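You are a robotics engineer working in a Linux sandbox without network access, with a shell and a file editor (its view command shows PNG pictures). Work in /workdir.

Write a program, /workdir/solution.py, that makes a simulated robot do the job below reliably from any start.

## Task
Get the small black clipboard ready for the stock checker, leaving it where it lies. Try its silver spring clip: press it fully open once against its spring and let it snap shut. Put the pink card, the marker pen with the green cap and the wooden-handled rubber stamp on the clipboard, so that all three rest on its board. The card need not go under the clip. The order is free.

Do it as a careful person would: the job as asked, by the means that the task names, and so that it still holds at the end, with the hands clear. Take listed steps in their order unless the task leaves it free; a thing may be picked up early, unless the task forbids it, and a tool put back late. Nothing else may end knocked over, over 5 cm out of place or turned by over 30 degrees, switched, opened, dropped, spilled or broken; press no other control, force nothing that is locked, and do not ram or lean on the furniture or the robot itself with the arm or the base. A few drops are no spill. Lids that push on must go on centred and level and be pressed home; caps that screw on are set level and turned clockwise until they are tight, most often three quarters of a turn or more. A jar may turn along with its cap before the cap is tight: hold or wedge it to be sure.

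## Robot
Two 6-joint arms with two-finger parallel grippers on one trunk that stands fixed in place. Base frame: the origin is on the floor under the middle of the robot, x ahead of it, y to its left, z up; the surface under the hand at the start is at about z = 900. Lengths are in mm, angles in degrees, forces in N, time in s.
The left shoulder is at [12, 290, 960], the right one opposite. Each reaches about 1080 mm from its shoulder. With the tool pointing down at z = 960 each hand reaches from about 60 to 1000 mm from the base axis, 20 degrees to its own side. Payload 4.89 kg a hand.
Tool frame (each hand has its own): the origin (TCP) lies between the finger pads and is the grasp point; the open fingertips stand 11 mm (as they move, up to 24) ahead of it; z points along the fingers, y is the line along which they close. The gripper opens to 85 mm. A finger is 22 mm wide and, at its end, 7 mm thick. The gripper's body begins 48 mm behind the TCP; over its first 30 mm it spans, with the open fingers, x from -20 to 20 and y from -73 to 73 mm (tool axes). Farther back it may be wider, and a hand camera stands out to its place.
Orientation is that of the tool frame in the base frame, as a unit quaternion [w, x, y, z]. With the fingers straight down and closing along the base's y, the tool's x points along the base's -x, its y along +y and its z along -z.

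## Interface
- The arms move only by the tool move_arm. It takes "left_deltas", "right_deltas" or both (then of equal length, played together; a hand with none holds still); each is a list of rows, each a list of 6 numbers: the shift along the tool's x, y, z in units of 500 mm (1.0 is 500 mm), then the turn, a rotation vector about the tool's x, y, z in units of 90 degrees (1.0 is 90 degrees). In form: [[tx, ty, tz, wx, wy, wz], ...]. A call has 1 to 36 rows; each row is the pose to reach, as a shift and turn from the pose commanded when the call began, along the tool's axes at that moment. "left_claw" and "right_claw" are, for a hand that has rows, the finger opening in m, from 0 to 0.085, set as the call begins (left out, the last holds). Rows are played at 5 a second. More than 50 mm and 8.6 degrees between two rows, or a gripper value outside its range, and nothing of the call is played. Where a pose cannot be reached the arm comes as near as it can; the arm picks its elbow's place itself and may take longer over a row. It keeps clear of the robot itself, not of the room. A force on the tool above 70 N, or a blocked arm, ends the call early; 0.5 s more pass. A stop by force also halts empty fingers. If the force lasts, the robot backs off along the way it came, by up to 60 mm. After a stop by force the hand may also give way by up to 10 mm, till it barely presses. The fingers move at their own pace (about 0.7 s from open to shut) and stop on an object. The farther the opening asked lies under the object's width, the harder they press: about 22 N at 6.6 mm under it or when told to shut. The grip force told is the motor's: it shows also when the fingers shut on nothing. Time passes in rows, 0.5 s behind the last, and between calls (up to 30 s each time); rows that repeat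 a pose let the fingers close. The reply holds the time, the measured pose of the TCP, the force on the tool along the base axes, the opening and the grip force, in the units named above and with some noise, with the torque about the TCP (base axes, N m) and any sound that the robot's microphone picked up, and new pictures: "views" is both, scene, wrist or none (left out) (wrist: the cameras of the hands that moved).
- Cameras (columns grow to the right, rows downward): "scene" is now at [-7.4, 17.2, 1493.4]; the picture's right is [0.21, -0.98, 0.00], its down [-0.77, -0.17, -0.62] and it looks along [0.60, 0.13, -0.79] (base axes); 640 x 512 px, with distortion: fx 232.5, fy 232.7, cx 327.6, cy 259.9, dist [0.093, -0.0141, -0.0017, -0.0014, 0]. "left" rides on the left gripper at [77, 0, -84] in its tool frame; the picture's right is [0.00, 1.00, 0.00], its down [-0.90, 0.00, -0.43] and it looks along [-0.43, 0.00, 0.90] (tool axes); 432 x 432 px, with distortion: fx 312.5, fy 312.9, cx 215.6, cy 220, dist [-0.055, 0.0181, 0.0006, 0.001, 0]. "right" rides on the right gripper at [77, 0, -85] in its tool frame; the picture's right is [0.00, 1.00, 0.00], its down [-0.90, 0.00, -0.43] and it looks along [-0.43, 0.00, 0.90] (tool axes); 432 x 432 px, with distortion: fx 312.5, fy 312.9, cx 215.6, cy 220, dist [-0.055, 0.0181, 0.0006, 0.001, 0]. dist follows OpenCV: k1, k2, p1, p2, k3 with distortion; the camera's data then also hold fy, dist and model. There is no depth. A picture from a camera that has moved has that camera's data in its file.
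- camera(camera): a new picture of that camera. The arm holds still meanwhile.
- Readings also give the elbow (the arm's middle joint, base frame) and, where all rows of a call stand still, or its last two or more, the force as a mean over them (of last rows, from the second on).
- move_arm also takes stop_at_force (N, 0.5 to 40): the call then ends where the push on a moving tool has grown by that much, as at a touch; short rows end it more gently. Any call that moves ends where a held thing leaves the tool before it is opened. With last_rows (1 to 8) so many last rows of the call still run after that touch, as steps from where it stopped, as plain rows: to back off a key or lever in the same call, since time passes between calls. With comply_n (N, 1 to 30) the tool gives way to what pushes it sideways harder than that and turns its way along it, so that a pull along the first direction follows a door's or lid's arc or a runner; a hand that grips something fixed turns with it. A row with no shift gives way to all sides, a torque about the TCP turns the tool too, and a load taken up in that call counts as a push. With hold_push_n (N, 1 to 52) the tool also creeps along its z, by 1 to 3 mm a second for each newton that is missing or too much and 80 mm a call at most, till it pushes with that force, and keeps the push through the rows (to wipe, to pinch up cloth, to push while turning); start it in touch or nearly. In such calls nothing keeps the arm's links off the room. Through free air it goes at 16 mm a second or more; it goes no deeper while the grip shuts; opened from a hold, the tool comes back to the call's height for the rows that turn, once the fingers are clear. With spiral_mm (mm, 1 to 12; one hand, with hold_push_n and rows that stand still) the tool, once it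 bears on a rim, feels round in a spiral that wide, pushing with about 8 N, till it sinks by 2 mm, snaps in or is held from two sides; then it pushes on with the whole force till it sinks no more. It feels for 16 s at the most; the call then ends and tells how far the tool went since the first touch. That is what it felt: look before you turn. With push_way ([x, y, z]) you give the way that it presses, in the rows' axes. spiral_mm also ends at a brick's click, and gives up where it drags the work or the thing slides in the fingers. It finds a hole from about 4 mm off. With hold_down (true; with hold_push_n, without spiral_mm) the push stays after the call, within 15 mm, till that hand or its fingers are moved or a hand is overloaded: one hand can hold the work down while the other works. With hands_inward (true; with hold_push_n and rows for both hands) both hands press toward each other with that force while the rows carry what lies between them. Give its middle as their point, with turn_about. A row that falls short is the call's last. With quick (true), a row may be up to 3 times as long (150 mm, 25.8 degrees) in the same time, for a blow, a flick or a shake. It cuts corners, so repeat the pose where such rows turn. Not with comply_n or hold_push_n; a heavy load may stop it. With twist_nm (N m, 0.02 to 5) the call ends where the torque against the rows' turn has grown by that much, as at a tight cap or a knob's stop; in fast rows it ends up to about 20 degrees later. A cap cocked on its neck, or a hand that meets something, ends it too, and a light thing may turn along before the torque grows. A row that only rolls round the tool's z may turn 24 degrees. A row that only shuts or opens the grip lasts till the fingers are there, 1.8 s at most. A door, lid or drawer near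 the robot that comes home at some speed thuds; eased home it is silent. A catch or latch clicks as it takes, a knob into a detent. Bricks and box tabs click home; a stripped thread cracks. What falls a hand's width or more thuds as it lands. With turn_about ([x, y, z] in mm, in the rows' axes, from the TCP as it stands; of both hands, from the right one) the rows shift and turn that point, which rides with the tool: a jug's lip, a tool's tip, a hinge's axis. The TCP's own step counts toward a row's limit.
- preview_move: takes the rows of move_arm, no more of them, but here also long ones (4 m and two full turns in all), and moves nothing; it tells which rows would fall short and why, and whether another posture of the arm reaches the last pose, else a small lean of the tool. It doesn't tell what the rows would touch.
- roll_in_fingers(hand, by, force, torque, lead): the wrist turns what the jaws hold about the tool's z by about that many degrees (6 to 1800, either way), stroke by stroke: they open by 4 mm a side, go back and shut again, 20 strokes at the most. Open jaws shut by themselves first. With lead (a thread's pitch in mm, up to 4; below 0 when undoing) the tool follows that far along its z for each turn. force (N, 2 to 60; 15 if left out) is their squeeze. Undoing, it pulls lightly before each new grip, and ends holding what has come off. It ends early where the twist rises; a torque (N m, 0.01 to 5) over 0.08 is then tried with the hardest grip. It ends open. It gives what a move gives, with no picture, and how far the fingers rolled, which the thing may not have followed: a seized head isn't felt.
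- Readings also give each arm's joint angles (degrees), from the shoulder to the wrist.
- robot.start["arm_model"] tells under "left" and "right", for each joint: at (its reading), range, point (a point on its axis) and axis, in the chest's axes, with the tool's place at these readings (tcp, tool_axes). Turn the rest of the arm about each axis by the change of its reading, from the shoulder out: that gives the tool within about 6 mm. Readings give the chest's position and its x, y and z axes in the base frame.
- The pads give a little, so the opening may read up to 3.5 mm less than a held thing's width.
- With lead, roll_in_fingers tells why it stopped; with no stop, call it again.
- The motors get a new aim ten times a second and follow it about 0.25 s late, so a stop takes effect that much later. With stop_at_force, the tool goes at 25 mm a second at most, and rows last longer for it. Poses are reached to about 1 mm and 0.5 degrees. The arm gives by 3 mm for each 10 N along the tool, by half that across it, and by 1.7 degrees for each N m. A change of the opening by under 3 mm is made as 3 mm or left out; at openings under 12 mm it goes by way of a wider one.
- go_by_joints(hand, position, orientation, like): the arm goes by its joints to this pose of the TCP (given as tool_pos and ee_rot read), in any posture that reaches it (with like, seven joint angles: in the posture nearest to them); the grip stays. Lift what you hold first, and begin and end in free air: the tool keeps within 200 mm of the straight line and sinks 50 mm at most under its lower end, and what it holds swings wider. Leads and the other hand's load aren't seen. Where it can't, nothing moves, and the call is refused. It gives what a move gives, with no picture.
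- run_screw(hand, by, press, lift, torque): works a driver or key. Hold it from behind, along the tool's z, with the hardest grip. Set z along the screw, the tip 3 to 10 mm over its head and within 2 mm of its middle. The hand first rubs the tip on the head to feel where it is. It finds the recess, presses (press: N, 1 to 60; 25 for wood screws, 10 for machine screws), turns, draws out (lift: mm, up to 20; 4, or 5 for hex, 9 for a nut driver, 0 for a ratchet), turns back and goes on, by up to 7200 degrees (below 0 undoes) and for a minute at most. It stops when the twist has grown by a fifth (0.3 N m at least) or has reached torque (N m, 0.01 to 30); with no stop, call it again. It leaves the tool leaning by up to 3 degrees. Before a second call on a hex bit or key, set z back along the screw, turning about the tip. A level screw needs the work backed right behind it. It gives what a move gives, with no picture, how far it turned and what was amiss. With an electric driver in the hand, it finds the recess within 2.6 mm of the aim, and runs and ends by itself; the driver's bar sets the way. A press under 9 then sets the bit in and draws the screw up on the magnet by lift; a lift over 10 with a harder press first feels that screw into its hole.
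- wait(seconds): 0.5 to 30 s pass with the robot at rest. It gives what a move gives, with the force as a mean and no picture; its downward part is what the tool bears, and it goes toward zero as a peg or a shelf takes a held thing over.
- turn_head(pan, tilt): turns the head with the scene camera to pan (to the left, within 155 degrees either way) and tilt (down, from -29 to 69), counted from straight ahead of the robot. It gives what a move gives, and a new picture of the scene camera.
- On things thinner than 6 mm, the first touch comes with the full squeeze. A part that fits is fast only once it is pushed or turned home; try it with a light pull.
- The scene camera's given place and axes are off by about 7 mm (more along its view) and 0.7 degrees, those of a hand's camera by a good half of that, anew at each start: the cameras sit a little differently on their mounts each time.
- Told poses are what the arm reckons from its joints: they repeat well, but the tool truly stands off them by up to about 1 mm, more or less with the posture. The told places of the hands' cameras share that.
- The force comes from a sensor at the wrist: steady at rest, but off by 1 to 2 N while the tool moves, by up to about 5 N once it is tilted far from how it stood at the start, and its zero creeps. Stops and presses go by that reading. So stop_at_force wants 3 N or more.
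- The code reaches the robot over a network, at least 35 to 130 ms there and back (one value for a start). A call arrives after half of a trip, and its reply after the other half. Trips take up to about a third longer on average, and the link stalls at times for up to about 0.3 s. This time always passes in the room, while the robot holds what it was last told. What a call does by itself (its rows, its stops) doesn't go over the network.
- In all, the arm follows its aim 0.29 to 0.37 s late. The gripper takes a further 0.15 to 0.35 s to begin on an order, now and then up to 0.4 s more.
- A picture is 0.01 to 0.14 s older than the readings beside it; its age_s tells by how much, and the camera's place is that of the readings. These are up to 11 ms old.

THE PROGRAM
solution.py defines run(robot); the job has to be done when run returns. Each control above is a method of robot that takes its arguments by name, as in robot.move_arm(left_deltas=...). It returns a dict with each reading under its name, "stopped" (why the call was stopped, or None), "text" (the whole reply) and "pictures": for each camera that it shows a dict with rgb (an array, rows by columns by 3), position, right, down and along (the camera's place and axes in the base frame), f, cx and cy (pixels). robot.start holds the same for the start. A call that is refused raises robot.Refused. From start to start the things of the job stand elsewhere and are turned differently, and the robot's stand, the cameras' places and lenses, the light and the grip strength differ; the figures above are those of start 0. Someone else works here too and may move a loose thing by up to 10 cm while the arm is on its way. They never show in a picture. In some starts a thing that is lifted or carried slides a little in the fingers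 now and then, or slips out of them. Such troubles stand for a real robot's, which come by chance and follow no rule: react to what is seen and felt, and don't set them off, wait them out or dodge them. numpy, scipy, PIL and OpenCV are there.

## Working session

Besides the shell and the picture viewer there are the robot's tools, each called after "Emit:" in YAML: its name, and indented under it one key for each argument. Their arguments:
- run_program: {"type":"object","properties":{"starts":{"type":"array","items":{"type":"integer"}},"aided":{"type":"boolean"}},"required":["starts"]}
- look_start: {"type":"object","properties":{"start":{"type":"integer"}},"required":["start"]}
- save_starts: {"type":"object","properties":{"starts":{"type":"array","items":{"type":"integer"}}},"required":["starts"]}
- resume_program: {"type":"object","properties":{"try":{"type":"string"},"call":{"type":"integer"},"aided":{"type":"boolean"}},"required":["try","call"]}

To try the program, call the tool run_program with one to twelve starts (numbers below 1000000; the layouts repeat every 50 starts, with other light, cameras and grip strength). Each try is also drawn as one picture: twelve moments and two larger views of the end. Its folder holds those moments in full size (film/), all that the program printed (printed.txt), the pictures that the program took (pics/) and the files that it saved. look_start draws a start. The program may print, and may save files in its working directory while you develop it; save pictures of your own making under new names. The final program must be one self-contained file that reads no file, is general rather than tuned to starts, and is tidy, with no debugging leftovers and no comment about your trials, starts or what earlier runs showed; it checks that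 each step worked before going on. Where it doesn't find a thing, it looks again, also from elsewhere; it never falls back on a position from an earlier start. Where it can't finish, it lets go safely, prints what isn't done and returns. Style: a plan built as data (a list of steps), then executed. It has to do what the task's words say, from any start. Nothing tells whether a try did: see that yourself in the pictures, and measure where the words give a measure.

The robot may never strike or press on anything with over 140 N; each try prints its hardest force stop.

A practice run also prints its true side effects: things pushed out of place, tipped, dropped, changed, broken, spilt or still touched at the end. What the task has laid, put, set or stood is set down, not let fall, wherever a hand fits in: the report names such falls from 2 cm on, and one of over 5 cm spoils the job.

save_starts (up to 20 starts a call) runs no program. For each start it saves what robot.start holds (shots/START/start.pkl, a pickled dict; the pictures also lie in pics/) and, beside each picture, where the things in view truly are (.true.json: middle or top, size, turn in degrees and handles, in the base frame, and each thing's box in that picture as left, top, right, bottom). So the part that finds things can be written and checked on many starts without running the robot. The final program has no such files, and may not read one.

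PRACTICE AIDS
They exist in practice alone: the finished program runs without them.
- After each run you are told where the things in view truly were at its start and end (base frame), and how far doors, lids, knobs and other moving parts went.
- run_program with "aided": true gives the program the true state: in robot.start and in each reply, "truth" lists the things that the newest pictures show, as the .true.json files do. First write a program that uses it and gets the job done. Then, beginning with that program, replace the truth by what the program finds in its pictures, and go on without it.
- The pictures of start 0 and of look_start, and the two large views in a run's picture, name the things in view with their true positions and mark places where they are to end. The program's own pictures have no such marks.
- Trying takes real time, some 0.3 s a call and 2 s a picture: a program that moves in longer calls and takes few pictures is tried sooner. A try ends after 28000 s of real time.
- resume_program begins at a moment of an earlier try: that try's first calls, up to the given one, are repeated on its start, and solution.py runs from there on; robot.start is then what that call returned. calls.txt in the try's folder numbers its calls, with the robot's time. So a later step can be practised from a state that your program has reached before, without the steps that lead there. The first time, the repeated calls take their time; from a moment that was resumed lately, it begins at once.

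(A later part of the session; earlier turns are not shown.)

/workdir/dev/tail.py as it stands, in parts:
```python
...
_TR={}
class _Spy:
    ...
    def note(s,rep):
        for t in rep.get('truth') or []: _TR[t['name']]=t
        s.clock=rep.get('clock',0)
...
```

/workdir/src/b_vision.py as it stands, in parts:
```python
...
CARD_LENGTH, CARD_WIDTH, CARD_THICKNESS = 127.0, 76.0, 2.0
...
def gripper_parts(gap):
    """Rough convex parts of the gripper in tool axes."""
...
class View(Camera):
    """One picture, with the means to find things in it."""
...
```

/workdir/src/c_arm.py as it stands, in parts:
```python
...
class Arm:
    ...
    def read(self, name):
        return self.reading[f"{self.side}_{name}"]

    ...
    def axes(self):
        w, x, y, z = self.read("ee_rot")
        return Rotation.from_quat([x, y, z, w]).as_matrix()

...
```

```bash
cd /workdir; cat src/a_geometry.py src/b_vision.py
```

```text
"""Get the clipboard ready: try its clip, then lay the card, the marker and the stamp on its board.

Lengths are in mm, angles in degrees and forces in N, all in the robot's base frame.
The job is the list PLAN at the end of this file; run() works through it.
"""
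from dataclasses import dataclass, replace
from itertools import product

import cv2
import numpy as np
from scipy.optimize import least_squares
from scipy.spatial.transform import Rotation

BENCH = 900.0                   # height of the bench top
BOARD_TOP = BENCH + 12.0        # height of the clipboard's board
X, Y, Z = np.eye(3)


class Trouble(Exception):
    """A step did not go as it should; it may be tried again after a new look."""


# ---------------------------------------------------------------- geometry

def turn(axis, degrees):
    return Rotation.from_rotvec(np.asarray(axis, float) * np.radians(degrees)).as_matrix()


def wrap(degrees, period=360):
    return (degrees + period / 2) % period - period / 2


def heading(degrees):
    return turn(Z, degrees) @ X


def bearing(vector):
    return np.degrees(np.arctan2(vector[1], vector[0]))


def at_height(point, z):
    return np.array([point[0], point[1], z], float)


def apart(a, b):
    """Level distance between two points."""
    return np.hypot(a[0] - b[0], a[1] - b[1])


def attitude(yaw, lean=0, roll=0):
    """Tool axes: fingers down, leaned towards the bearing yaw, then rolled about themselves."""
    return turn(Z, yaw) @ turn(Y, 180 - lean) @ turn(Z, roll)


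def fingertip(gap):
    """How far the fingertips stand ahead of the TCP at this opening."""
    return np.sqrt(57.5 ** 2 - (gap / 2 - 5.6) ** 2) - 33.2


@dataclass(frozen=True)
class Spot:
    """Where a thing rests: the middle of its footprint and the bearing of its long side."""
    x: float
    y: float
    z: float
    yaw: float = 0.0

    @property
    def middle(self):
        return np.array([self.x, self.y, self.z])

    def place(self, points):
        return np.asarray(points, float) @ turn(Z, self.yaw).T + self.middle

    def local(self, points):
        return (np.asarray(points, float) - self.middle) @ turn(Z, self.yaw)

    def moved(self, along=0, across=0, up=0, yaw=0):
        return Spot(*self.place([along, across, up]), self.yaw + yaw)


def box(xs, ys, zs):
    return np.array(list(product(xs, ys, zs)), float)


def lathe(profile):
    """Points on a body turned about z, from its (radius, height) profile."""
    return np.array([radius * heading(a) + height * Z for radius, height in profile for a in range(0, 360, 20)])


# ---------------------------------------------------------------- the things

@dataclass(frozen=True, eq=False)
class Thing:
    """A thing as convex parts, each with the colour layer that it shows in."""
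    name: str
    parts: tuple
    period: int                 # the turn after which it looks the same
    blob: tuple                 # a point of the first part, and the radius of one colour around it


def marker_part(radius, start, end):
    return lathe([(radius, start), (radius, end)]) @ turn(Y, 90).T + 8.7 * Z


CARD_LENGTH, CARD_WIDTH, CARD_THICKNESS = 127.0, 76.0, 2.0
KNOB_HEIGHT, KNOB_WIDTH, MARKER_WIDTH = 61.0, 31.0, 16.5
JAW_EDGE = 48.0                 # from the board's middle to the clip's jaw
STAMP_PARTS = (np.vstack([box((-31, 31), (-16, 16), (5, 19)), box((-29, 29), (-14, 14), (3, 22))]),
               lathe([(7.5, 22), (7.3, 35)]),
               lathe([(7.3, 35), (11.7, 45.5), (14.5, 54), (15.5, 61), (14, 68), (9, 73.5), (0, 78)]))

CARD = Thing("card", (("pink", box((-63.5, 63.5), (-38, 38), (0, 2))),), 180, (2 * Z, 35))
MARKER = Thing("marker", (("green", marker_part(9, -70, -25)), ("white", marker_part(8.3, -25, 70))),
               360, (-47.5 * X + 9 * Z, 9))
STAMP = Thing("stamp", tuple(("stamp", part) for part in STAMP_PARTS), 180, (15 * Z, 18))
CLIPBOARD = Thing("clipboard",
                  (("board", box((-99.5, 99.5), (-54.5, 54.5), (2, 11))),
                   ("silver", np.vstack([box([JAW_EDGE], (-30, 30), [13]), box([78], (-30, 30), [23])])),
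                   ("silver", np.vstack([box([78], (-20, 20), [23]), box([99], (-20, 20), [31])]))),
                  360, (12 * Z, 50))


# ---------------------------------------------------------------- seeing

def ramp(values, zero, one):
    return np.clip((values - zero) / (one - zero), 0, 1)


def colour_layers(rgb):
    """How much each pixel looks like each material, judged against the bench's wood in the same picture."""
    smooth = cv2.GaussianBlur(rgb.astype(np.float32), (0, 0), 1.0) + 4
    red, green, blue = np.moveaxis(np.log(smooth), 2, 0)
    light = np.log(smooth.mean(axis=2))
    yellow = green - blue
    ruddy = red - green - 0.5 * yellow
    wood = (yellow > 0.2) & (yellow < 0.75) & (ruddy > -0.12) & (ruddy < 0.1)
    if wood.sum() < 100:
        wood = np.ones_like(wood)
    wood &= light >= np.percentile(light[wood], 60)
    light, yellow, ruddy = (channel - np.median(channel[wood]) for channel in (light, yellow, ruddy))

    woody = ramp(yellow, -0.26, -0.14) * ramp(yellow, 0.34, 0.24)
    grey = ramp(yellow, -0.1, -0.28) * ramp(np.abs(ruddy - 0.03), 0.25, 0.15)
    layers = {
        "light": light,
        "bench": woody * ramp(ruddy, 0.08, 0.04) * ramp(ruddy, -0.2, -0.12) * ramp(light, -1.2, -0.9),
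        "pink": ramp(ruddy, 0.1, 0.3) * ramp(yellow, -0.18, -0.42),
        "green": ramp(ruddy, -0.15, -0.65),
        "white": grey * ramp(light, -1.0, -0.55),
        "silver": grey * ramp(light, -1.35, -1.0),
        "stamp": woody * ramp(ruddy, 0.025, 0.085) * ramp(ruddy, 0.3, 0.2) * ramp(light, -1.6, -1.2),
    }
    layers["stamp"] = np.maximum(layers["stamp"], 0.4 * layers["white"])        # its label is white
    dark = ramp(light, -0.7, -1.15) * ramp(yellow, 0.0, -0.2)
    covered = np.max([layers[name] for name in ("pink", "green", "white", "stamp")], axis=0)
    layers["dark"], layers["board"] = dark, np.maximum(dark, 0.5 * covered)
    return layers


def gripper_parts(gap):
    """Rough convex parts of the gripper in tool axes."""
    half, tip = gap / 2, fingertip(gap)
    finger = box((-13, 13), (half - 2, half + 13), (tip - 40, tip + 2))
    links = np.vstack([box((-16, 16), (half - 2, half + 34), [tip - 36]), box((-22, 22), (8, 75), [-56])])
    palm = box((-24, 24), (-40, 40), (-56, -47))
    return [finger, links, finger * [1, -1, 1], links * [1, -1, 1], palm]


class Camera:
    """The geometry of one picture; mount is the camera's shift and turn from its told place."""

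    def __init__(self, shot, mount=np.zeros(6)):
        told = np.column_stack([shot["right"], shot["down"], shot["along"]])
        self.origin = np.asarray(shot["position"]) + told @ mount[:3]
        self.axes = told @ Rotation.from_rotvec(mount[3:], degrees=True).as_matrix()
        self.focal = np.array([shot["f"], shot.get("fy", shot["f"])])
        self.centre = np.array([shot["cx"], shot["cy"]])
        self.distortion = shot.get("dist", np.zeros(5))

    def project(self, points):
        local = (points - self.origin) @ self.axes
        depth = np.maximum(local[..., 2], 1.0)
        x, y = np.clip(local[..., 0] / depth, -1.7, 1.7), np.clip(local[..., 1] / depth, -1.7, 1.7)
        k1, k2, p1, p2, k3 = self.distortion
        r2 = np.minimum(x * x + y * y, 3.0)
        gain = 1 + r2 * (k1 + r2 * (k2 + r2 * k3))
        return self.centre + self.focal * np.stack([x * gain + 2 * p1 * x * y + p2 * (r2 + 2 * x * x),
                                                    y * gain + 2 * p2 * x * y + p1 * (r2 + 2 * y * y)], axis=-1)


def paint(canvas, pixels, value):
    hull = cv2.convexHull(np.round(pixels * 16).astype(np.int32))
    cv2.fillConvexPoly(canvas, hull, value, cv2.LINE_AA, 4)


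class View(Camera):
    """One picture, with the means to find things in it."""

    def __init__(self, shot, mount=np.zeros(6), hidden=()):
        super().__init__(shot, mount)
        self.shot = shot
        self.layers = colour_layers(shot["rgb"])
        seen = np.full(shot["rgb"].shape[:2], 255, np.uint8)
        for part in hidden:
            paint(seen, self.project(part), 0)
        self.layers["seen"] = (seen == 255).astype(np.float32)

    def sample(self, layer, points):
        """A layer's values at a grid of points; zero where they are out of sight."""
        image = (self.layers[layer] * self.layers["seen"]).astype(np.float32)
        return cv2.remap(image, self.project(points).astype(np.float32), None, cv2.INTER_LINEAR)

    def outline(self, thing, spot, margin=0):
        """The window that the thing would fill, and the share of each pixel in each of its layers."""
        parts = [(layer, self.project(spot.place(points))) for layer, points in thing.parts]
        pixels = np.vstack([part for _, part in parts])
        size = self.layers["seen"].shape[::-1]
        low = np.clip(pixels.min(axis=0) - margin - 2, 0, np.subtract(size, 1)).astype(int)
        high = np.clip(pixels.max(axis=0) + margin + 3, low + 1, size).astype(int)
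        shares = {layer: np.zeros((high - low)[::-1], np.uint8) for layer, _ in parts}
        for (layer, part), (name, share) in product(parts, shares.items()):
            paint(share, part - low, 255 if name == layer else 0)
        window = np.s_[low[1]:high[1], low[0]:high[0]]
        return window, {name: share * self.layers["seen"][window] / 255 for name, share in shares.items()}

    def support(self, thing, spot):
        """Pixels that speak for the thing being there, less those that speak against it."""
        window, shares = self.outline(thing, spot)
        return sum(np.sum(share * (2 * self.layers[name][window] - 1)) for name, share in shares.items())

    def likeness(self, thing, spot):
        """From 0 to 1: how well the thing's colours fill its outline and stop at it."""
        points = spot.place(np.vstack([points for _, points in thing.parts]))
        if np.mean(self.sample("seen", points[None])) < 0.45:
            return 0.0
        rim = int(np.clip(7 * self.focal[0] / np.linalg.norm(spot.middle - self.origin), 2, 12))
        window, shares = self.outline(thing, spot, 2 * rim)
        whole = (sum(shares.values()) > 0.3).astype(np.uint8)
        around = cv2.dilate(whole, np.ones((2 * rim + 3,) * 2, np.uint8)) - cv2.dilate(whole, np.ones((3, 3), np.uint8))

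        def mean(name, weights):
            return np.sum(self.layers[name][window] * weights) / (np.sum(weights) + 1e-6)

        inside = min(mean(name, share) for name, share in shares.items())
        return float(inside - mean(thing.parts[0][0], around * self.layers["seen"][window]))

    def blobs(self, thing, level, around, radius, count):
        """Points near `around` where a patch of the thing's main colour stands out."""
        anchor, size = thing.blob
        step = max(size / 5, 2.5)
        points = grid(around, radius + 2 * size, step, level + anchor[2])
        layer = thing.parts[0][0]
        colour = self.sample("dark" if layer == "board" else layer, points)
        strength = (cv2.GaussianBlur(colour, (0, 0), 0.6 * size / step)
                    - cv2.GaussianBlur(colour, (0, 0), 1.8 * size / step))
        peaks = (strength == cv2.dilate(strength, np.ones((11, 11), np.uint8))) & (strength > 0.1)
        peaks &= np.linalg.norm(points[..., :2] - around[:2], axis=-1) < radius + np.hypot(*anchor[:2])
        return points[peaks][np.argsort(-strength[peaks])][:count]

    def find(self, thing, level, around, radius, count=4):
        """(likeness, spot) of what may be the thing resting at this level, the best first."""
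        found = []
        for point in self.blobs(thing, level, around, radius, count):
            guesses = [Spot(*point, yaw).moved(*-thing.blob[0]) for yaw in range(0, thing.period, 12)]
            spot = fit([self], thing, max(guesses, key=lambda guess: self.support(thing, guess)))
            if thing is CLIPBOARD:
                spot = fit([self], thing, max(spot, spot.moved(yaw=180), key=lambda s: self.support(thing, s)))
            found.append((self.likeness(thing, spot), spot))
        return sorted(found, key=lambda entry: -entry[0])


def grid(around, radius, step, z):
    """Level square of points: x grows with the row, y with the column."""
    span = np.arange(-radius, radius + step, step)
    xs, ys = np.meshgrid(around[0] + span, around[1] + span, indexing="ij")
    return np.stack([xs, ys, np.full_like(xs, z)], axis=-1)


def fit(views, thing, spot, free_height=False):
    """Shift and turn the thing, in ever finer steps, until its outline suits the views best."""
    def support(candidate):
        return sum(view.support(thing, candidate) for view in views)

    ways = [(1, 0, 0, 0), (0, 1, 0, 0), (0, 0, 0, 1), (0, 0.8, 0, 1), (0, -0.8, 0, 1)]
    ways += [(0, 0, 1, 0)] if free_height else []
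    best = support(spot)
    for step in (8, 4, 2, 1, 0.5, 0.25):
        for _ in range(12):
            before = best
            for way, sign in product(ways, (step, -step)):
                candidate = spot.moved(*np.multiply(way, sign))
                value = support(candidate)
                if value > best:
                    best, spot = value, candidate
            if best == before:
                break
    return replace(spot, yaw=wrap(spot.yaw, thing.period))
```

```bash
cd /workdir; cat src/c_arm.py; cat dev/tail.py; cat dev/build.sh; cat dev/pics.py
```

```text
# ---------------------------------------------------------------- the arms

CAMERA_AT = np.array([77.0, 0.0, -84.5])        # a hand camera's place in tool axes
SIGHT_LINE = turn(Y, -17) @ Z                   # its line of sight that passes well clear of the fingers
CLEAR_HEIGHT = BENCH + 165                      # the TCP travels no lower between tasks
JOINTS = [0, 1, 3, 4, 5, 6]                     # the readings that belong to real joints
WRIST_ON_TOP = [45, 0, 0, 130, 40, -135, -90]   # posture in which the right hand can lie level, low down


class Arm:
    """One arm with its gripper and camera. A pose is a pair: TCP position, tool axes."""

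    def __init__(self, robot, side):
        self.robot, self.side, self.reading = robot, side, robot.start
        self.model = robot.start["arm_model"][side]
        self.chest = np.array(robot.start["chest position"])
        self.base = self.chest + self.model["point"][0]
        self.parking = np.array([400.0, 1.15 * self.base[1], 1160.0])
        self.mount = np.zeros(6)
        self.holding = False

    def read(self, name):
        return self.reading[f"{self.side}_{name}"]

    @property
    def position(self):
        return np.array(self.read("tool_pos"), float)

    @property
    def axes(self):
        w, x, y, z = self.read("ee_rot")
        return Rotation.from_quat([x, y, z, w]).as_matrix()

    @property
    def gap(self):
        return self.read("finger_gap")

    def outward(self, point):
        return bearing(point - self.base)

    def can_reach(self, *poses):
        """Whether the arm, in its usual posture, gets to these poses with some room to spare."""
        start, limits = np.array(self.model["at"], float), np.array(self.model["range"], float)[JOINTS]
        points, ways = self.chest + self.model["point"], np.array(self.model["axis"])

        def miss(angles, position, axes):
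            place, frame = self.chest + self.model["tcp"], np.array(self.model["tool_axes"]).T
            for joint, angle in zip(JOINTS[::-1], angles[::-1]):
                swing = turn(ways[joint], angle - start[joint])
                place, frame = points[joint] + swing @ (place - points[joint]), swing @ frame
            return np.r_[place - position, 200 * (frame - axes).ravel()]

        spare = np.array([3, 3, 18, 3, 3, 3])
        bounds = (limits[:, 0] + spare, limits[:, 1] - 3)
        seed = np.clip(start[JOINTS], bounds[0] + 1, bounds[1] - 1)
        return all(least_squares(miss, seed, bounds=bounds, args=pose, max_nfev=30).cost < 1 for pose in poses)

    def play(self, poses, gap=None, **options):
        """One call of move_arm, a row for each pose; gives the reason if it was stopped."""
        position, axes = self.position, self.axes
        options[f"{self.side}_deltas"] = [
            np.r_[(p - position) @ axes / 500, Rotation.from_matrix(axes.T @ a).as_rotvec(degrees=True) / 90].tolist()
            for p, a in poses]
        if gap is not None:
            options[f"{self.side}_claw"] = gap / 1000
        self.reading = self.robot.move_arm(**options)
        return self.reading["stopped"]

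    def rows(self, poses, pace, spin):
        rows, position, axes = [], self.position, self.axes
        for goal, goal_axes in poses:
            swing = Rotation.from_matrix(axes.T @ goal_axes).as_rotvec(degrees=True)
            count = int(max(np.linalg.norm(goal - position) / pace, np.linalg.norm(swing) / spin)) + 1
            rows += [(position + (goal - position) * share, axes @ turn(swing, share))
                     for share in np.arange(1, count + 1) / count]
            position, axes = goal, goal_axes
        return rows + rows[-1:]

    def move(self, *poses, pace=40, spin=7, gap=None, touch=None):
        """Go through the poses at `pace` mm a row. With `touch` (N), tell whether a touch ended the move."""
        rows = self.rows(poses, pace, spin)
        for first in range(0, len(rows), 36):
            stopped = self.play(rows[first:first + 36], gap, **({"stop_at_force": touch} if touch else {}))
            if stopped and touch and "as much as was asked" in stopped:
                return True
            if stopped and "left the tool" in stopped and not self.holding:
                return self.move(poses[-1], pace=pace, spin=spin, touch=touch)
            if self.holding and (self.gap < 1 or stopped and "left the tool" in stopped):
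                self.holding = False
                raise Trouble("it slipped out of the fingers")
            if stopped:
                raise Trouble(f"the {self.side} arm was {stopped}")
        if np.linalg.norm(self.position - poses[-1][0]) > 12:
            raise Trouble(f"the {self.side} arm fell short")
        return False

    def shift(self, offset, **options):
        return self.move((self.position + offset, self.axes), **options)

    def press(self, depth):
        """Aim this much lower; against something firm the arm's give turns that into a steady push."""
        stopped = self.play([(self.position - depth * Z, self.axes)] * 3)
        if stopped:
            raise Trouble(f"the {self.side} arm was {stopped}")

    def grip(self, gap):
        self.holding = False
        self.play([(self.position, self.axes)] * 6, gap)

    def rise(self):
        if self.position[2] < CLEAR_HEIGHT - 5:
            top = at_height(self.position, CLEAR_HEIGHT)
            inwards = -heading(self.outward(top))
            backs = [back for back in (0, 20, 40) if self.can_reach((top + back * inwards, self.axes))] + [60]
            self.move((top + backs[0] * inwards, self.axes), pace=25)

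    def travel(self, position, axes, gap=None):
        """Go to a pose over everything on the bench, never turning the long way round."""
        self.rise()
        over = at_height(position, max(position[2], CLEAR_HEIGHT))
        poses = [(over, axes)] + ([(position, axes)] if position[2] < over[2] else [])
        if np.dot(self.axes[:, 1], axes[:, 1]) < -0.5:
            poses.insert(0, ((self.position + over) / 2, attitude(0, 20)))
        self.move(*poses, gap=gap)

    def park(self):
        if np.linalg.norm(self.position - self.parking) > 20:
            self.travel(self.parking, attitude(0), gap=85)

    def change_posture(self, position, axes, like):
        x, y, z, w = Rotation.from_matrix(axes).as_quat().tolist()
        self.reading = self.robot.go_by_joints(hand=self.side, position=position.tolist(),
                                               orientation=[w, x, y, z], like=list(like))
        if np.linalg.norm(self.position - position) > 12:
            raise Trouble(f"the {self.side} arm did not change its posture")

    def picture(self):
        self.reading = self.robot.camera(camera=self.side)
        hidden = [part @ self.axes.T + self.position for part in gripper_parts(self.gap)]
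        return View(self.reading["pictures"][self.side], self.mount, hidden)

    def look_at(self, point, yaw, lean=-5, distance=260):
        """Picture of a point from the bearing yaw, with the tool leaned further if it must be to get there."""
        outward = self.outward(point)
        for more, swing in product(range(0, 50, 10), (yaw, (yaw + outward) / 2)):
            axes = attitude(swing, lean + more)
            sight = axes @ SIGHT_LINE
            touching = point - axes @ CAMERA_AT
            pose = touching - sight * max(distance, (CLEAR_HEIGHT - touching[2]) / -sight[2]), axes
            if self.can_reach(pose):
                self.travel(*pose, gap=85)
                return self.picture()
        raise Trouble(f"the {self.side} hand cannot look there")




# ======== development wrapper
import time as _t, traceback as _tb, pickle as _pk, builtins as _b
np.set_printoptions(precision=1, suppress=True, linewidth=200)
_LOG=open('log.txt','w')
def _log(*a): _b.print(*a,file=_LOG,flush=True)
def print(*a): _b.print(*a); _log('##',*a)
_TR={}
class _Spy:
    def __init__(s,r): s.r=r; s.start=r.start; s.Refused=r.Refused; s.n=0; s.note(r.start); s.clock=0
    def note(s,rep):
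        for t in rep.get('truth') or []: _TR[t['name']]=t
        s.clock=rep.get('clock',0)
    def __getattr__(s,name):
        def f(**k):
            rep=getattr(s.r,name)(**k); s.n+=1; s.note(rep)
            heard=[l for l in rep['text'].split('\n') if 'heard' in l]
            if heard or (rep['stopped'] and 'as was asked' not in rep['stopped']): _log('   !',s.n,s.clock,heard,(rep['stopped'] or '')[:110])
            return rep
        return f
def _true(th):
    n={'card':'index card','clipboard':'small clipboard','marker':'marker pen'}.get(th.name,'rubber stamp'); t=_TR.get(n)
    if not t: return None
    c=np.array(t['centre'],float); z=t['foot_top_z'][0]
    if n=='marker pen':
        d=c-np.array(_TR['marker cap']['centre']); c=c-7.3*d/np.linalg.norm(d); return Spot(c[0],c[1],z,bearing(d))
    return Spot(c[0],c[1],z,t['yaw']+(90 if n=='small clipboard' else 0))
def _s(sp): return 'None' if sp is None else f'({sp.x:.1f},{sp.y:.1f},{sp.z:.1f},{sp.yaw:.1f})'
def _err(th,sp):
    t=_true(th)
    return '' if t is None or sp is None else f'err({sp.x-t.x:.1f},{sp.y-t.y:.1f},{sp.z-t.z:.1f},{wrap(sp.yaw-t.yaw,th.period):.1f})'
_R=[None]
_measure=Job.measure
def _m(s,views,th,g):
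    sp=_measure(s,views,th,g); _log('  ',_R[0].n,'measure',th.name,_s(sp),[round(v.likeness(th,sp or g),2) for v in views],_err(th,sp)); return sp
Job.measure=_m
_fit=fit
def fit(views,th,sp,free_height=False):
    r=_fit(views,th,sp,free_height); who=__import__('sys')._getframe(1).f_code.co_name
    if who in('check','carry','slide_card','hold_in_hand'): _log('  ',_R[0].n,who,th.name,_s(r),'d',r.middle-sp.middle,round(wrap(r.yaw-sp.yaw,th.period),1),round(views[0].likeness(th,r),2),_err(th,r))
    return r
_ls=least_squares
def least_squares(f,x0,**k):
    r=_ls(f,x0,**k)
    if len(x0)==9: _log('   calib',np.round(r.x,2).tolist(),'n',len(r.fun),'max res',round(np.abs(r.fun[:-6]).max(),1))
    return r
_fe=front_edge
def front_edge(*a):
    r=_fe(*a); _log('   edge',_s(r)); return r
_fs=Job.free_spot
def _f(s,*a,**k):
    r=_fs(s,*a,**k); _log('   free',a[0],r); return r
Job.free_spot=_f
_press=Arm.press
def _p(s,d):
    _press(s,d); _log('     press',d,s.position,s.read('wrist_force'))
Arm.press=_p
_grip=Arm.grip
def _g(s,d):
    _grip(s,d); _log('    ',_R[0].n,'grip',round(d),s.position,s.gap,s.read('grasp_force'))
Arm.grip=_g
_perform=perform
def perform(job,step):
    _log(_R[0].n,_R[0].clock,step.name); return _perform(job,step)
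_run=run
def run(robot):
    _R[0]=_Spy(robot)
    try: _run(_R[0])
    except Exception: _log(_tb.format_exc()); raise
    _log('end',_R[0].n,_R[0].clock,'cpu',round(_t.process_time()))
cd /workdir; cat src/a_geometry.py src/b_vision.py src/c_arm.py src/d_job.py > solution.py; [ "$1" = final ] || cat dev/tail.py >> solution.py; python3 -m py_compile solution.py; rm -rf __pycache__
import sys,glob; sys.path.insert(0,'/workdir/dev')
from mont import *
d=glob.glob(f'/workdir/runs/{int(sys.argv[1]):03d}_*')[0]; cols=int(sys.argv[2]); sc=float(sys.argv[3])
fs=[]
for a in sys.argv[4:]: fs+=sorted(glob.glob(f'{d}/{a}.png' if '/' in a else f'{d}/pics/{a}*.png'))
mont([cv2.imread(f) for f in fs],'/workdir/view/a.png',cols,[f.split('/')[-1][:-4] for f in fs],sc)
```

```bash
cd /workdir; cat src/d_job.py
```

```text
# ---------------------------------------------------------------- what is known of the bench

ALIKE = 0.5                     # the likeness from which a thing counts as seen
NAMES = {}


class Job:
    """The two arms, and where things were last seen."""

    def __init__(self, robot):
        self.robot = robot
        self.left, self.right = Arm(robot, "left"), Arm(robot, "right")
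        self.seen = {}          # thing -> Spot
        self.edge = None        # a Spot on the bench's front edge, heading into the bench

    def take(self, arm):
        """Have the other arm make room for this one."""
        (self.left if arm is self.right else self.right).park()
        return arm

    def nearer_arm(self, point):
        return self.take(self.left if point[1] > 0 else self.right)

    def survey(self, pan=0):
        self.left.park()
        self.right.park()
        return View(self.robot.turn_head(pan=pan, tilt=42)["pictures"]["scene"])

    def inside_edge(self, point):
        return self.edge.local(point)[0]

    def on_board(self, spot, margin=0):
        if CLIPBOARD not in self.seen:
            return False
        along, across, _ = self.seen[CLIPBOARD].local(spot.middle)
        return abs(along) < 100 - margin and abs(across) < 55 - margin

    def level(self, thing, spot):
        return BOARD_TOP if thing is not CLIPBOARD and self.on_board(spot) else BENCH

    def sightings(self, view, thing, around, radius, least, count=4):
        """Spots on the bench or the board where the view may show the thing, the best first."""
        found = []
        for likeness, spot in view.find(thing, BENCH, around, radius, count):
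            if self.level(thing, spot) != BENCH:
                spot = fit([view], thing, replace(spot, z=BOARD_TOP))
                likeness = view.likeness(thing, spot)
            if likeness > least and self.inside_edge(spot.middle) > -15:
                found.append((likeness, spot))
        return [spot for _, spot in sorted(found, key=lambda entry: -entry[0])]

    def places_to_look(self, thing):
        """Where it was last seen, then what the head makes out, then all over the bench."""
        if thing in self.seen:
            yield self.seen[thing].middle
        for spot in self.sightings(self.survey(), thing, self.edge.place([320, 0, 0]) * [1, 0, 1], 620, 0.3, 12)[:4]:
            yield spot.middle
        for y, depth in product((400, 150, -100, -350), (110, 330, 520)):
            yield np.array([self.edge.x + depth, y, BENCH])

    def locate(self, thing, arm=None):
        """Find a thing and measure it in two hand pictures from different sides."""
        for point in self.places_to_look(thing):
            eye = self.take(arm) if arm else self.nearer_arm(point)
            for _ in range(3):
                yaw = np.clip(eye.outward(point), -30, 30) if thing is not CLIPBOARD else 0
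                first = eye.look_at(point, yaw + 25)
                found = self.sightings(first, thing, point, 220, ALIKE - 0.1)
                if not found:
                    break
                point, aimed = found[0].middle, apart(found[0].middle, point) < 50
                if aimed:
                    spot = self.measure([first, eye.look_at(point, yaw - 25, lean=15)], thing, found[0])
                    if spot:
                        self.seen[thing] = spot
                        return spot
        self.seen.pop(thing, None)
        raise Trouble(f"the {thing.name} is nowhere to be seen")

    def measure(self, views, thing, guess):
        """The spot on which the views agree, if there is one; it may lie on top of something low."""
        spot = fit(views, thing, guess)
        if thing not in (CARD, CLIPBOARD):
            free = fit(views, thing, spot, free_height=True)
            spot = free if 5 < free.z - spot.z < 40 else spot
        return spot if min(view.likeness(thing, spot) for view in views) > ALIKE else None

    def free_spot(self, wish, room, allowed=lambda points: True):
        """The point nearest to `wish` that has `room` mm of bare bench all round, or else the roomiest."""
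        view = self.take(self.right).look_at(wish, 0, distance=400)
        points = grid(wish, 260, 4, BENCH)
        bare = np.maximum(view.sample("bench", points), view.sample("pink", points))
        bare = (cv2.medianBlur(bare, 5) > 0.4) & (self.edge.local(points)[..., 0] > 0)
        space = 4 * cv2.distanceTransform(np.pad(bare, 1).astype(np.uint8), cv2.DIST_L2, 5)[1:-1, 1:-1]
        merit = 10 * np.minimum(space, room) - np.linalg.norm(points - wish, axis=-1)
        best = np.unravel_index(np.argmax(np.where(allowed(points), merit, -np.inf)), merit.shape)
        if space[best] < 0.6 * room:
            raise Trouble("there is no free place on the bench")
        return points[best]

    def let_go(self):
        """After trouble: set down what is held, open the fingers and get both hands clear."""
        for arm in (self.left, self.right):
            arm.reading = self.robot.wait(seconds=0.5)
            level = arm.read("joint angles")[5] < 0
            if arm.holding:
                arm.shift((BENCH - arm.position[2]) * Z, pace=4, touch=4)
            if arm.gap < 70:
                arm.grip(arm.gap + 14)
            if level:
                arm.shift(-45 * heading(bearing(arm.axes[:, 2])), pace=10)
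                stand_wrist_up(self)
            arm.rise()


# ---------------------------------------------------------------- getting one's bearings

def front_edge(view, guess, span):
    """The straight line near the guess where lit bench gives way to the dark below it."""
    depths = np.arange(-span - 10, span + 70, 1.0)
    strip = np.stack(np.meshgrid(depths, np.arange(-150, 151, 6.0), [0.0], indexing="ij"), axis=-1)[:, :, 0]
    lines = []
    for yaw in np.arange(-10, 10.1, 0.5):
        points = guess.moved(yaw=yaw).place(strip)
        light, bench, seen = (view.sample(layer, points) for layer in ("light", "bench", "seen"))
        step = np.clip(light[8:] - light[:-8], -0.5, 1) * (seen[8:] * seen[:-8] > 0.99)
        behind = np.array([bench[row + 8:row + 68].mean() for row in range(len(step) - 60)])
        merit = step.mean(axis=1)[:len(behind)] * behind
        row = np.argmax(cv2.blur(merit, (1, 5)))
        lines.append((merit[row], guess.moved(yaw=yaw).moved(depths[row + 4])))
    merit, line = max(lines, key=lambda entry: entry[0])
    if merit < 0.1:
        raise Trouble("the bench's edge is not to be seen")
    return line


def find_edge(job):
    rough = front_edge(job.survey(), Spot(450.0, -150.0, BENCH), 200)
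    view = job.right.look_at(rough.place([80, 0, 0]), 0, lean=-10, distance=300)
    job.edge = front_edge(view, rough, 70)


def learn_camera(job, side, thing):
    """Work out how a hand camera really sits, from pictures of one thing taken from five sides."""
    arm = getattr(job, side)
    spot = job.locate(thing, arm)
    outward = np.clip(arm.outward(spot.middle), -20, 20)
    ends = np.array([[-40, 0, thing.blob[0][2]], [40, 0, thing.blob[0][2]]])
    shots, marks = [], []
    for swing, lean in ((-65, -10), (-45, 25), (0, 5), (45, 25), (65, -10)):
        view = arm.look_at(spot.middle, outward + swing, lean)
        here = fit([view], thing, spot)
        if view.likeness(thing, here) > ALIKE:
            shots.append(view.shot)
            marks.append(view.project(here.place(ends)))

    def misses(values):
        points = spot.moved(values[6], values[7], 0, values[8]).place(ends)
        pixels = [Camera(shot, values[:6]).project(points) - mark for shot, mark in zip(shots, marks)]
        return np.r_[np.ravel(pixels) / 0.5, values[:6] / [3, 3, 4, 0.3, 0.3, 0.3]]

    result = least_squares(misses, np.zeros(9))
    if len(shots) < 4 or np.abs(result.fun[:-6]).max() > 5:
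        raise Trouble(f"the pictures of the {thing.name} do not agree")
    arm.mount = result.x[:6]


# ---------------------------------------------------------------- the clip

def try_clip(job):
    """Push the clip's lever down to its stop with the shut fingers, then whip them away."""
    board = job.locate(CLIPBOARD, job.right)
    arm, axes = job.right, attitude(board.yaw, 10)

    def fingers_at(height):
        return board.place([92, 0, height]) - axes @ [11, 0, fingertip(0)], axes

    arm.travel(*fingers_at(70), gap=0)
    arm.move(fingers_at(40), pace=10)
    touched = arm.move(fingers_at(20), pace=2, touch=3)
    top = arm.position[2]
    if not touched or not fingers_at(23)[0][2] < top < fingers_at(37)[0][2]:
        raise Trouble("the clip's lever is not where it was seen")
    unloaded = arm.read("wrist_force")[2]
    arm.press(16)
    for _ in range(8):
        before = arm.position[2]
        arm.press(3)
        push, at_stop = arm.read("wrist_force")[2] - unloaded, before - arm.position[2] < 0.4
        if at_stop and push > 22 or push > 45:
            break
    travel = top - arm.position[2]
    arm.play([(arm.position + 70 * Z - 15 * heading(board.yaw), axes)] * 3, quick=True)
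    if not (at_stop and 6 < travel < 14):
        raise Trouble("the clip did not open fully")


# ---------------------------------------------------------------- the card

OVERHANG = 40.0                 # how far the card is drawn out over the bench's edge
CARD_SLOT = (-50.0, -19.0)      # the card's middle on the board


def slide_card(job, card, goal, behind=0.0, yaw=None):
    """Press two fingertips on the card, `behind` its middle, and draw it slowly to the goal."""
    arm, gap = job.right, 45
    goal = replace(goal, yaw=card.yaw + wrap(goal.yaw - card.yaw, 180))
    yaw = card.yaw if yaw is None else yaw
    touch = card.place([behind, 0, CARD_THICKNESS + fingertip(gap)])
    arm.travel(touch + 45 * Z, attitude(yaw), gap=gap)
    view = arm.picture()
    again = fit([view], CARD, card)
    if apart(again.middle, card.middle) > 5 or view.likeness(CARD, again) < ALIKE:
        return
    arm.move((touch + 7 * Z, attitude(yaw)), pace=10)
    if not arm.move((touch - 6 * Z, attitude(yaw)), pace=2, touch=3):
        raise Trouble("the fingers did not meet the card")
    arm.press(7)
    end = at_height(goal.place([behind, 0, 0]), arm.position[2])
    arm.move((end, attitude(yaw + goal.yaw - card.yaw)), pace=3, spin=2)
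    arm.shift(30 * Z, pace=8)
    job.seen[CARD] = goal


def look_at_card(job, facing):
    """The card's spot, with its long side counted towards the bearing `facing`."""
    card = job.locate(CARD, job.right)
    return replace(card, yaw=facing + wrap(card.yaw - facing, 180))


def draw_card_out(job):
    """Bring the card to the bench's edge, end on and partly over it."""
    edge = job.edge
    ready = Spot(*job.free_spot(edge.place([80, 0, 0]), 76, lambda points: abs(points[..., 1] + 145) < 36), edge.yaw)
    across = edge.local(ready.middle)[1]
    goal = edge.moved(CARD_LENGTH / 2 - OVERHANG, across)
    for _ in range(8):
        card = look_at_card(job, edge.yaw)
        deep, aside, _ = goal.local(card.middle)
        askew = card.yaw - edge.yaw
        if abs(deep) < 5 and abs(aside) < 20 and abs(askew) < 5:
            return card
        if abs(aside) < 35 and abs(askew) < 25:
            slide_card(job, card, goal, behind=22)
        else:
            slide_card(job, card, ready, yaw=edge.yaw + wrap(askew, 90))
    raise Trouble("the card would not come to the bench's edge")


def stand_wrist_up(job):
    """From the level posture back to the usual one."""
    arm = job.right
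    high = at_height(arm.position, BENCH + 220)
    back = np.array([job.edge.x, -180, high[2]])
    arm.move((high, arm.axes), (back, arm.axes), pace=30)
    arm.change_posture(back, attitude(0), arm.model["at"])


def pinch_card(job, card):
    """Take the overhanging end by its faces, with the hand level."""
    arm, axes = job.right, attitude(card.yaw, 90, 90)
    end = card.place([-CARD_LENGTH / 2, 0, CARD_THICKNESS / 2 + 0.5])
    before = end - 45 * axes[:, 2]
    arm.travel(at_height(end, BENCH + 220) + 40 * axes[:, 2], attitude(0), gap=24)
    arm.change_posture(at_height(before, BENCH + 220), axes, WRIST_ON_TOP)
    arm.move((before, axes), pace=25)
    if arm.move((end, axes), pace=4, touch=6):
        raise Trouble("the fingers met something before the card")
    arm.grip(0)
    if not 1 < arm.gap < 5:
        raise Trouble("the card is not between the fingers")
    arm.holding = True
    arm.move((end + 12 * Z, axes), pace=5)


def ease_card_down(job, slot):
    """Set the card's far end on the board, then lower the near end on the under finger and draw that away."""
    arm, gap = job.right, 18

    def tilted(pitch):
        return attitude(slot.yaw, 90 - pitch, 90)

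    def far_end_at(along, height):
        return slot.place([CARD_LENGTH / 2 + along, 0, height]) - CARD_LENGTH * tilted(22)[:, 2], tilted(22)

    def under_tip_at(along, height, pitch):
        tip = slot.place([along - CARD_LENGTH / 2, 0, height])
        return tip - tilted(pitch) @ [0, -gap / 2, fingertip(gap)], tilted(pitch)

    over_bench = arm.position + 75 * arm.axes[:, 2] + 60 * Z
    arm.move((over_bench, attitude(bearing(arm.axes[:, 2]), 68, 90)), far_end_at(-110, 18), far_end_at(0, 18),
             pace=15, spin=4)
    arm.move(far_end_at(0, 1.8), pace=3, touch=5)
    arm.grip(gap)
    arm.move(under_tip_at(19.5, 23, 30), under_tip_at(11.5, 12, 38), under_tip_at(5.5, 5, 46),
             under_tip_at(-2.5, 2, 48), under_tip_at(-20, 2, 48), pace=3, spin=2.5)
    arm.move(under_tip_at(-45, 40, 48), pace=15)


def lay_card(job):
    board = job.locate(CLIPBOARD, job.right)
    slot = board.moved(*CARD_SLOT, BOARD_TOP - BENCH)
    card = look_at_card(job, board.yaw)
    if not job.on_board(card):
        pinch_card(job, draw_card_out(job))
        job.seen[CARD] = slot
        ease_card_down(job, slot)
        stand_wrist_up(job)
        card = look_at_card(job, board.yaw)
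    for _ in range(4):
        if not job.on_board(card):
            raise Trouble("the card is not on the board")
        along, across, _ = slot.local(card.middle)
        if abs(along) < 3 and abs(across) < 4 and abs(card.yaw - slot.yaw) < 3:
            return
        slide_card(job, card, slot, yaw=card.yaw - 90)
        card = look_at_card(job, board.yaw)
    if not job.on_board(card, margin=15):
        raise Trouble("the card is not well on the board")


# ---------------------------------------------------------------- the marker and the stamp

CARRY_HEIGHT = 40.0             # a carried thing's underside above the bench
LANE = 110.0                    # things are carried across the bench this far behind its edge


@dataclass(frozen=True)
class Hold:
    """A way to hold a thing, in the thing's own axes."""
    point: np.ndarray
    yaw: float
    lean: float
    width: float
    opening: float

    def pose(self, spot):
        return spot.place(self.point), attitude(spot.yaw + self.yaw, self.lean)

    def hover(self, spot):
        position, axes = self.pose(spot)
        return position - 60 * axes[:, 2], axes


def stamp_hold(yaw, lean):
    """By the knob, which lies well within the pads."""
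    return Hold(KNOB_HEIGHT * Z - 3 * attitude(yaw, lean)[:, 2], yaw, lean, KNOB_WIDTH, 60)


def marker_hold(along, yaw):
    """Across the barrel, with the fingertips just clear of what it lies on."""
    return Hold(np.array([along, 0, 3.2 + fingertip(MARKER_WIDTH)]), yaw, 0, MARKER_WIDTH, 38)


def workable(arm, hold, *spots):
    return all(arm.can_reach(hold.hover(spot), hold.pose(spot.moved(up=CARRY_HEIGHT))) for spot in spots)


def pick(job, arm, thing, spot, hold):
    """Take a thing, checking from just above it and again with the fingers round it that it is still there."""
    def check(tolerance):
        view = arm.picture()
        now = fit([view], thing, spot)
        if apart(now.middle, spot.middle) > tolerance or view.likeness(thing, now) < ALIKE - 0.15:
            raise Trouble(f"the {thing.name} is no longer where it was")
        return replace(now, yaw=spot.yaw + wrap(now.yaw - spot.yaw, thing.period))

    job.take(arm).travel(*hold.hover(spot), gap=hold.opening)
    spot = check(8)
    if arm.move(hold.hover(spot), hold.pose(spot), pace=5, touch=6):
        raise Trouble(f"the fingers met something on the way to the {thing.name}")
    check(6)
    arm.grip(0)
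    if abs(arm.gap - hold.width + 1) > 4.5:
        raise Trouble(f"the fingers did not get the {thing.name}")
    arm.holding = True
    return spot


def carry(job, arm, thing, hold, start, route, goal):
    """Lift the held thing a little, take it along the route and set it down by feel."""
    height = max(BENCH + CARRY_HEIGHT, start.z + 25)
    try:
        arm.move(hold.pose(replace(start, z=height)), pace=8)
        arm.move(*(hold.pose(replace(spot, z=height)) for spot in route + [goal]), pace=22, spin=5)
        expected, view = replace(goal, z=height), arm.picture()
        held = fit([view], thing, expected, free_height=True)
        position, axes = hold.pose(goal)
        if view.likeness(thing, held) > ALIKE - 0.15:
            correction = turn(Z, wrap(goal.yaw - held.yaw, thing.period))
            position, axes = goal.middle + correction @ (arm.position - held.middle), correction @ arm.axes
        arm.move((at_height(position, arm.position[2]), axes), (position + 12 * Z, axes), pace=8)
        if not arm.move((position - 10 * Z, axes), pace=1.5, touch=3):
            raise Trouble(f"the {thing.name} did not come to rest")
    finally:
        job.seen[thing] = Spot(*at_height(arm.position, goal.z), goal.yaw)
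    arm.grip(arm.gap + 12)
    arm.shift(40 * Z, pace=8)
    job.seen[thing] = goal
    arm.rise()


def lane_route(job, start, end):
    """Spots that lead to the lane along the front of the bench, and along it while the thing is turned."""
    (depth, first, _), (_, last, _) = job.edge.local([start.middle, end.middle])
    if abs(last - first) < 150:
        return [replace(start, yaw=(start.yaw + end.yaw) / 2)]
    return [Spot(*job.edge.place([LANE, first + share * (last - first), 0]), start.yaw + share * (end.yaw - start.yaw))
            for share in (0, 0.45, 0.9)]


def bring_over(job, thing, aside):
    """If a thing lies on the left, hand it over: the left hand sets it down in front of the clipboard."""
    spot = job.locate(thing)
    if spot.y <= 0:
        return
    front = job.edge.local(job.seen[CLIPBOARD].place([-100, 0, 0]))[1]
    point = job.free_spot(job.edge.place([100, front + aside, 0]), 80)
    arm, spot = job.left, job.locate(thing, job.left)
    if thing is STAMP:
        holds = [stamp_hold(arm.outward(spot.middle) - spot.yaw, lean) for lean in range(0, 60, 5)]
    else:
        spot = replace(spot, yaw=wrap(spot.yaw + 20) - 20)
        holds = [marker_hold(0, 0 if abs(spot.yaw) < 125 else -180 * np.sign(spot.yaw))]
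    for hold in holds:
        goal = Spot(*point, arm.outward(point) - hold.yaw)
        if workable(arm, hold, spot, goal):
            spot = pick(job, arm, thing, spot, hold)
            return carry(job, arm, thing, hold, spot, lane_route(job, spot, goal), goal)
    raise Trouble(f"the {thing.name} is out of reach")


def slot_for(job, thing):
    """Bare board for the thing: the marker beside the card, the stamp between the card and the clip."""
    board = job.seen[CLIPBOARD]
    corners = np.array([[CARD_LENGTH / 2 - 13, -CARD_WIDTH / 2, 0], [CARD_LENGTH / 2, CARD_WIDTH / 2, 0]])
    card = job.seen[CARD] if CARD in job.seen and job.on_board(job.seen[CARD]) else board.moved(*CARD_SLOT)
    far, left, _ = board.local(card.place(CARD.parts[0][1])).max(axis=0)
    if thing is MARKER:
        return board.moved(-26, np.clip(left + 12, 31, 37), BOARD_TOP - BENCH)
    return board.moved(np.clip((far + JAW_EDGE) / 2, 26, JAW_EDGE - 17), -18, BOARD_TOP - BENCH, 90)


def put_on_board(job, thing, aside):
    bring_over(job, thing, aside)
    arm, board = job.right, job.locate(CLIPBOARD, job.right)
    spot, goal = job.locate(thing, arm), slot_for(job, thing)
    if not job.on_board(spot, margin=12):
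        if thing is STAMP:
            spot = replace(spot, yaw=goal.yaw + wrap(spot.yaw - goal.yaw, 180))
            hold = stamp_hold(-90, 0)
        elif abs(wrap(spot.yaw)) < 125:
            hold = marker_hold(40, 0)
        else:
            spot, goal = replace(spot, yaw=spot.yaw % 360), goal.moved(yaw=180)
            hold = marker_hold(-40, -180)
        if not workable(arm, hold, spot, goal):
            raise Trouble(f"the {thing.name} is out of reach")
        spot = pick(job, arm, thing, spot, hold)
        entry = Spot(*board.place([-185, board.local(goal.middle)[1], 0]), goal.yaw)
        carry(job, arm, thing, hold, spot, lane_route(job, spot, entry) + [entry], goal)
        if not job.on_board(job.locate(thing, arm), margin=8):
            raise Trouble(f"the {thing.name} is not on the board")


# ---------------------------------------------------------------- the plan

@dataclass(frozen=True)
class Step:
    name: str
    action: object
    arguments: tuple = ()
    tries: int = 5


PLAN = [
    Step("find the bench's edge", find_edge),
    Step("learn the left camera", learn_camera, ("left", MARKER)),
    Step("learn the right camera", learn_camera, ("right", CARD)),
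    Step("try the clip", try_clip, tries=3),
    Step("lay the card on the board", lay_card),
    Step("bring the stamp over", bring_over, (STAMP, -95)),
    Step("put the marker on the board", put_on_board, (MARKER, 60)),
    Step("put the stamp on the board", put_on_board, (STAMP, -60)),
]


def perform(job, step):
    for _ in range(step.tries):
        try:
            step.action(job, *step.arguments)
            return True
        except (Trouble, job.robot.Refused) as trouble:
            print(f"{step.name}: {trouble}")
            job.let_go()
    return False


def run(robot):
    job = Job(robot)
    undone = [step.name for step in PLAN if not perform(job, step)]
    job.left.park()
    job.right.park()
    print("Not done: " + "; ".join(undone) if undone else "The clipboard is ready.")
```

```bash
cd /workdir; python3 - <<'E'
import re
p='src/c_arm.py'; s=open(p).read()
s=s.replace('''        self.reading = self.robot.camera(camera=self.side)
        hidden = [part @ self.axes.T + self.position for part in gripper_parts(self.gap)]
        return View(self.reading["pictures"][self.side], self.mount, hidden)''','''        hidden = [part @ self.axes.T + self.position for part in gripper_parts(self.gap)]
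        return View(self.robot.camera(camera=self.side)["pictures"][self.side], self.mount, hidden)''')
open(p,'w').write(s)
p='src/d_job.py'; s=open(p).read()
s=s.replace('NAMES = {}\n','')
s=s.replace("    corners = np.array([[CARD_LENGTH / 2 - 13, -CARD_WIDTH / 2, 0], [CARD_LENGTH / 2, CARD_WIDTH / 2, 0]])\n",'')
open(p,'w').write(s)
p='dev/tail.py'; s=open(p).read()
s=s.replace("s.n=0; s.note(r.start); s.clock=0","s.n=0; s.clock=0; s.note(r.start)")
s=s.replace("        for t in rep.get('truth') or []: _TR[t['name']]=t","        for t in rep.get('truth') or []:\n            if t['centre'][1]<600: _TR[t['name']]=t")
s=s.replace("s.clock=rep.get('clock',0)","s.clock=rep.get('clock',s.clock)")
s=s.replace("(rep['stopped'] and 'as was asked' not in rep['stopped'])","(rep.get('stopped') and 'as was asked' not in rep['stopped'])").replace("(rep['stopped'] or '')","(rep.get('stopped') or '')")
open(p,'w').write(s)
E
sh dev/build.sh; ls runs
```

```text
003_start0
004_start0
005_start0
006_start0
007_start0
008_start0
010_start0
```

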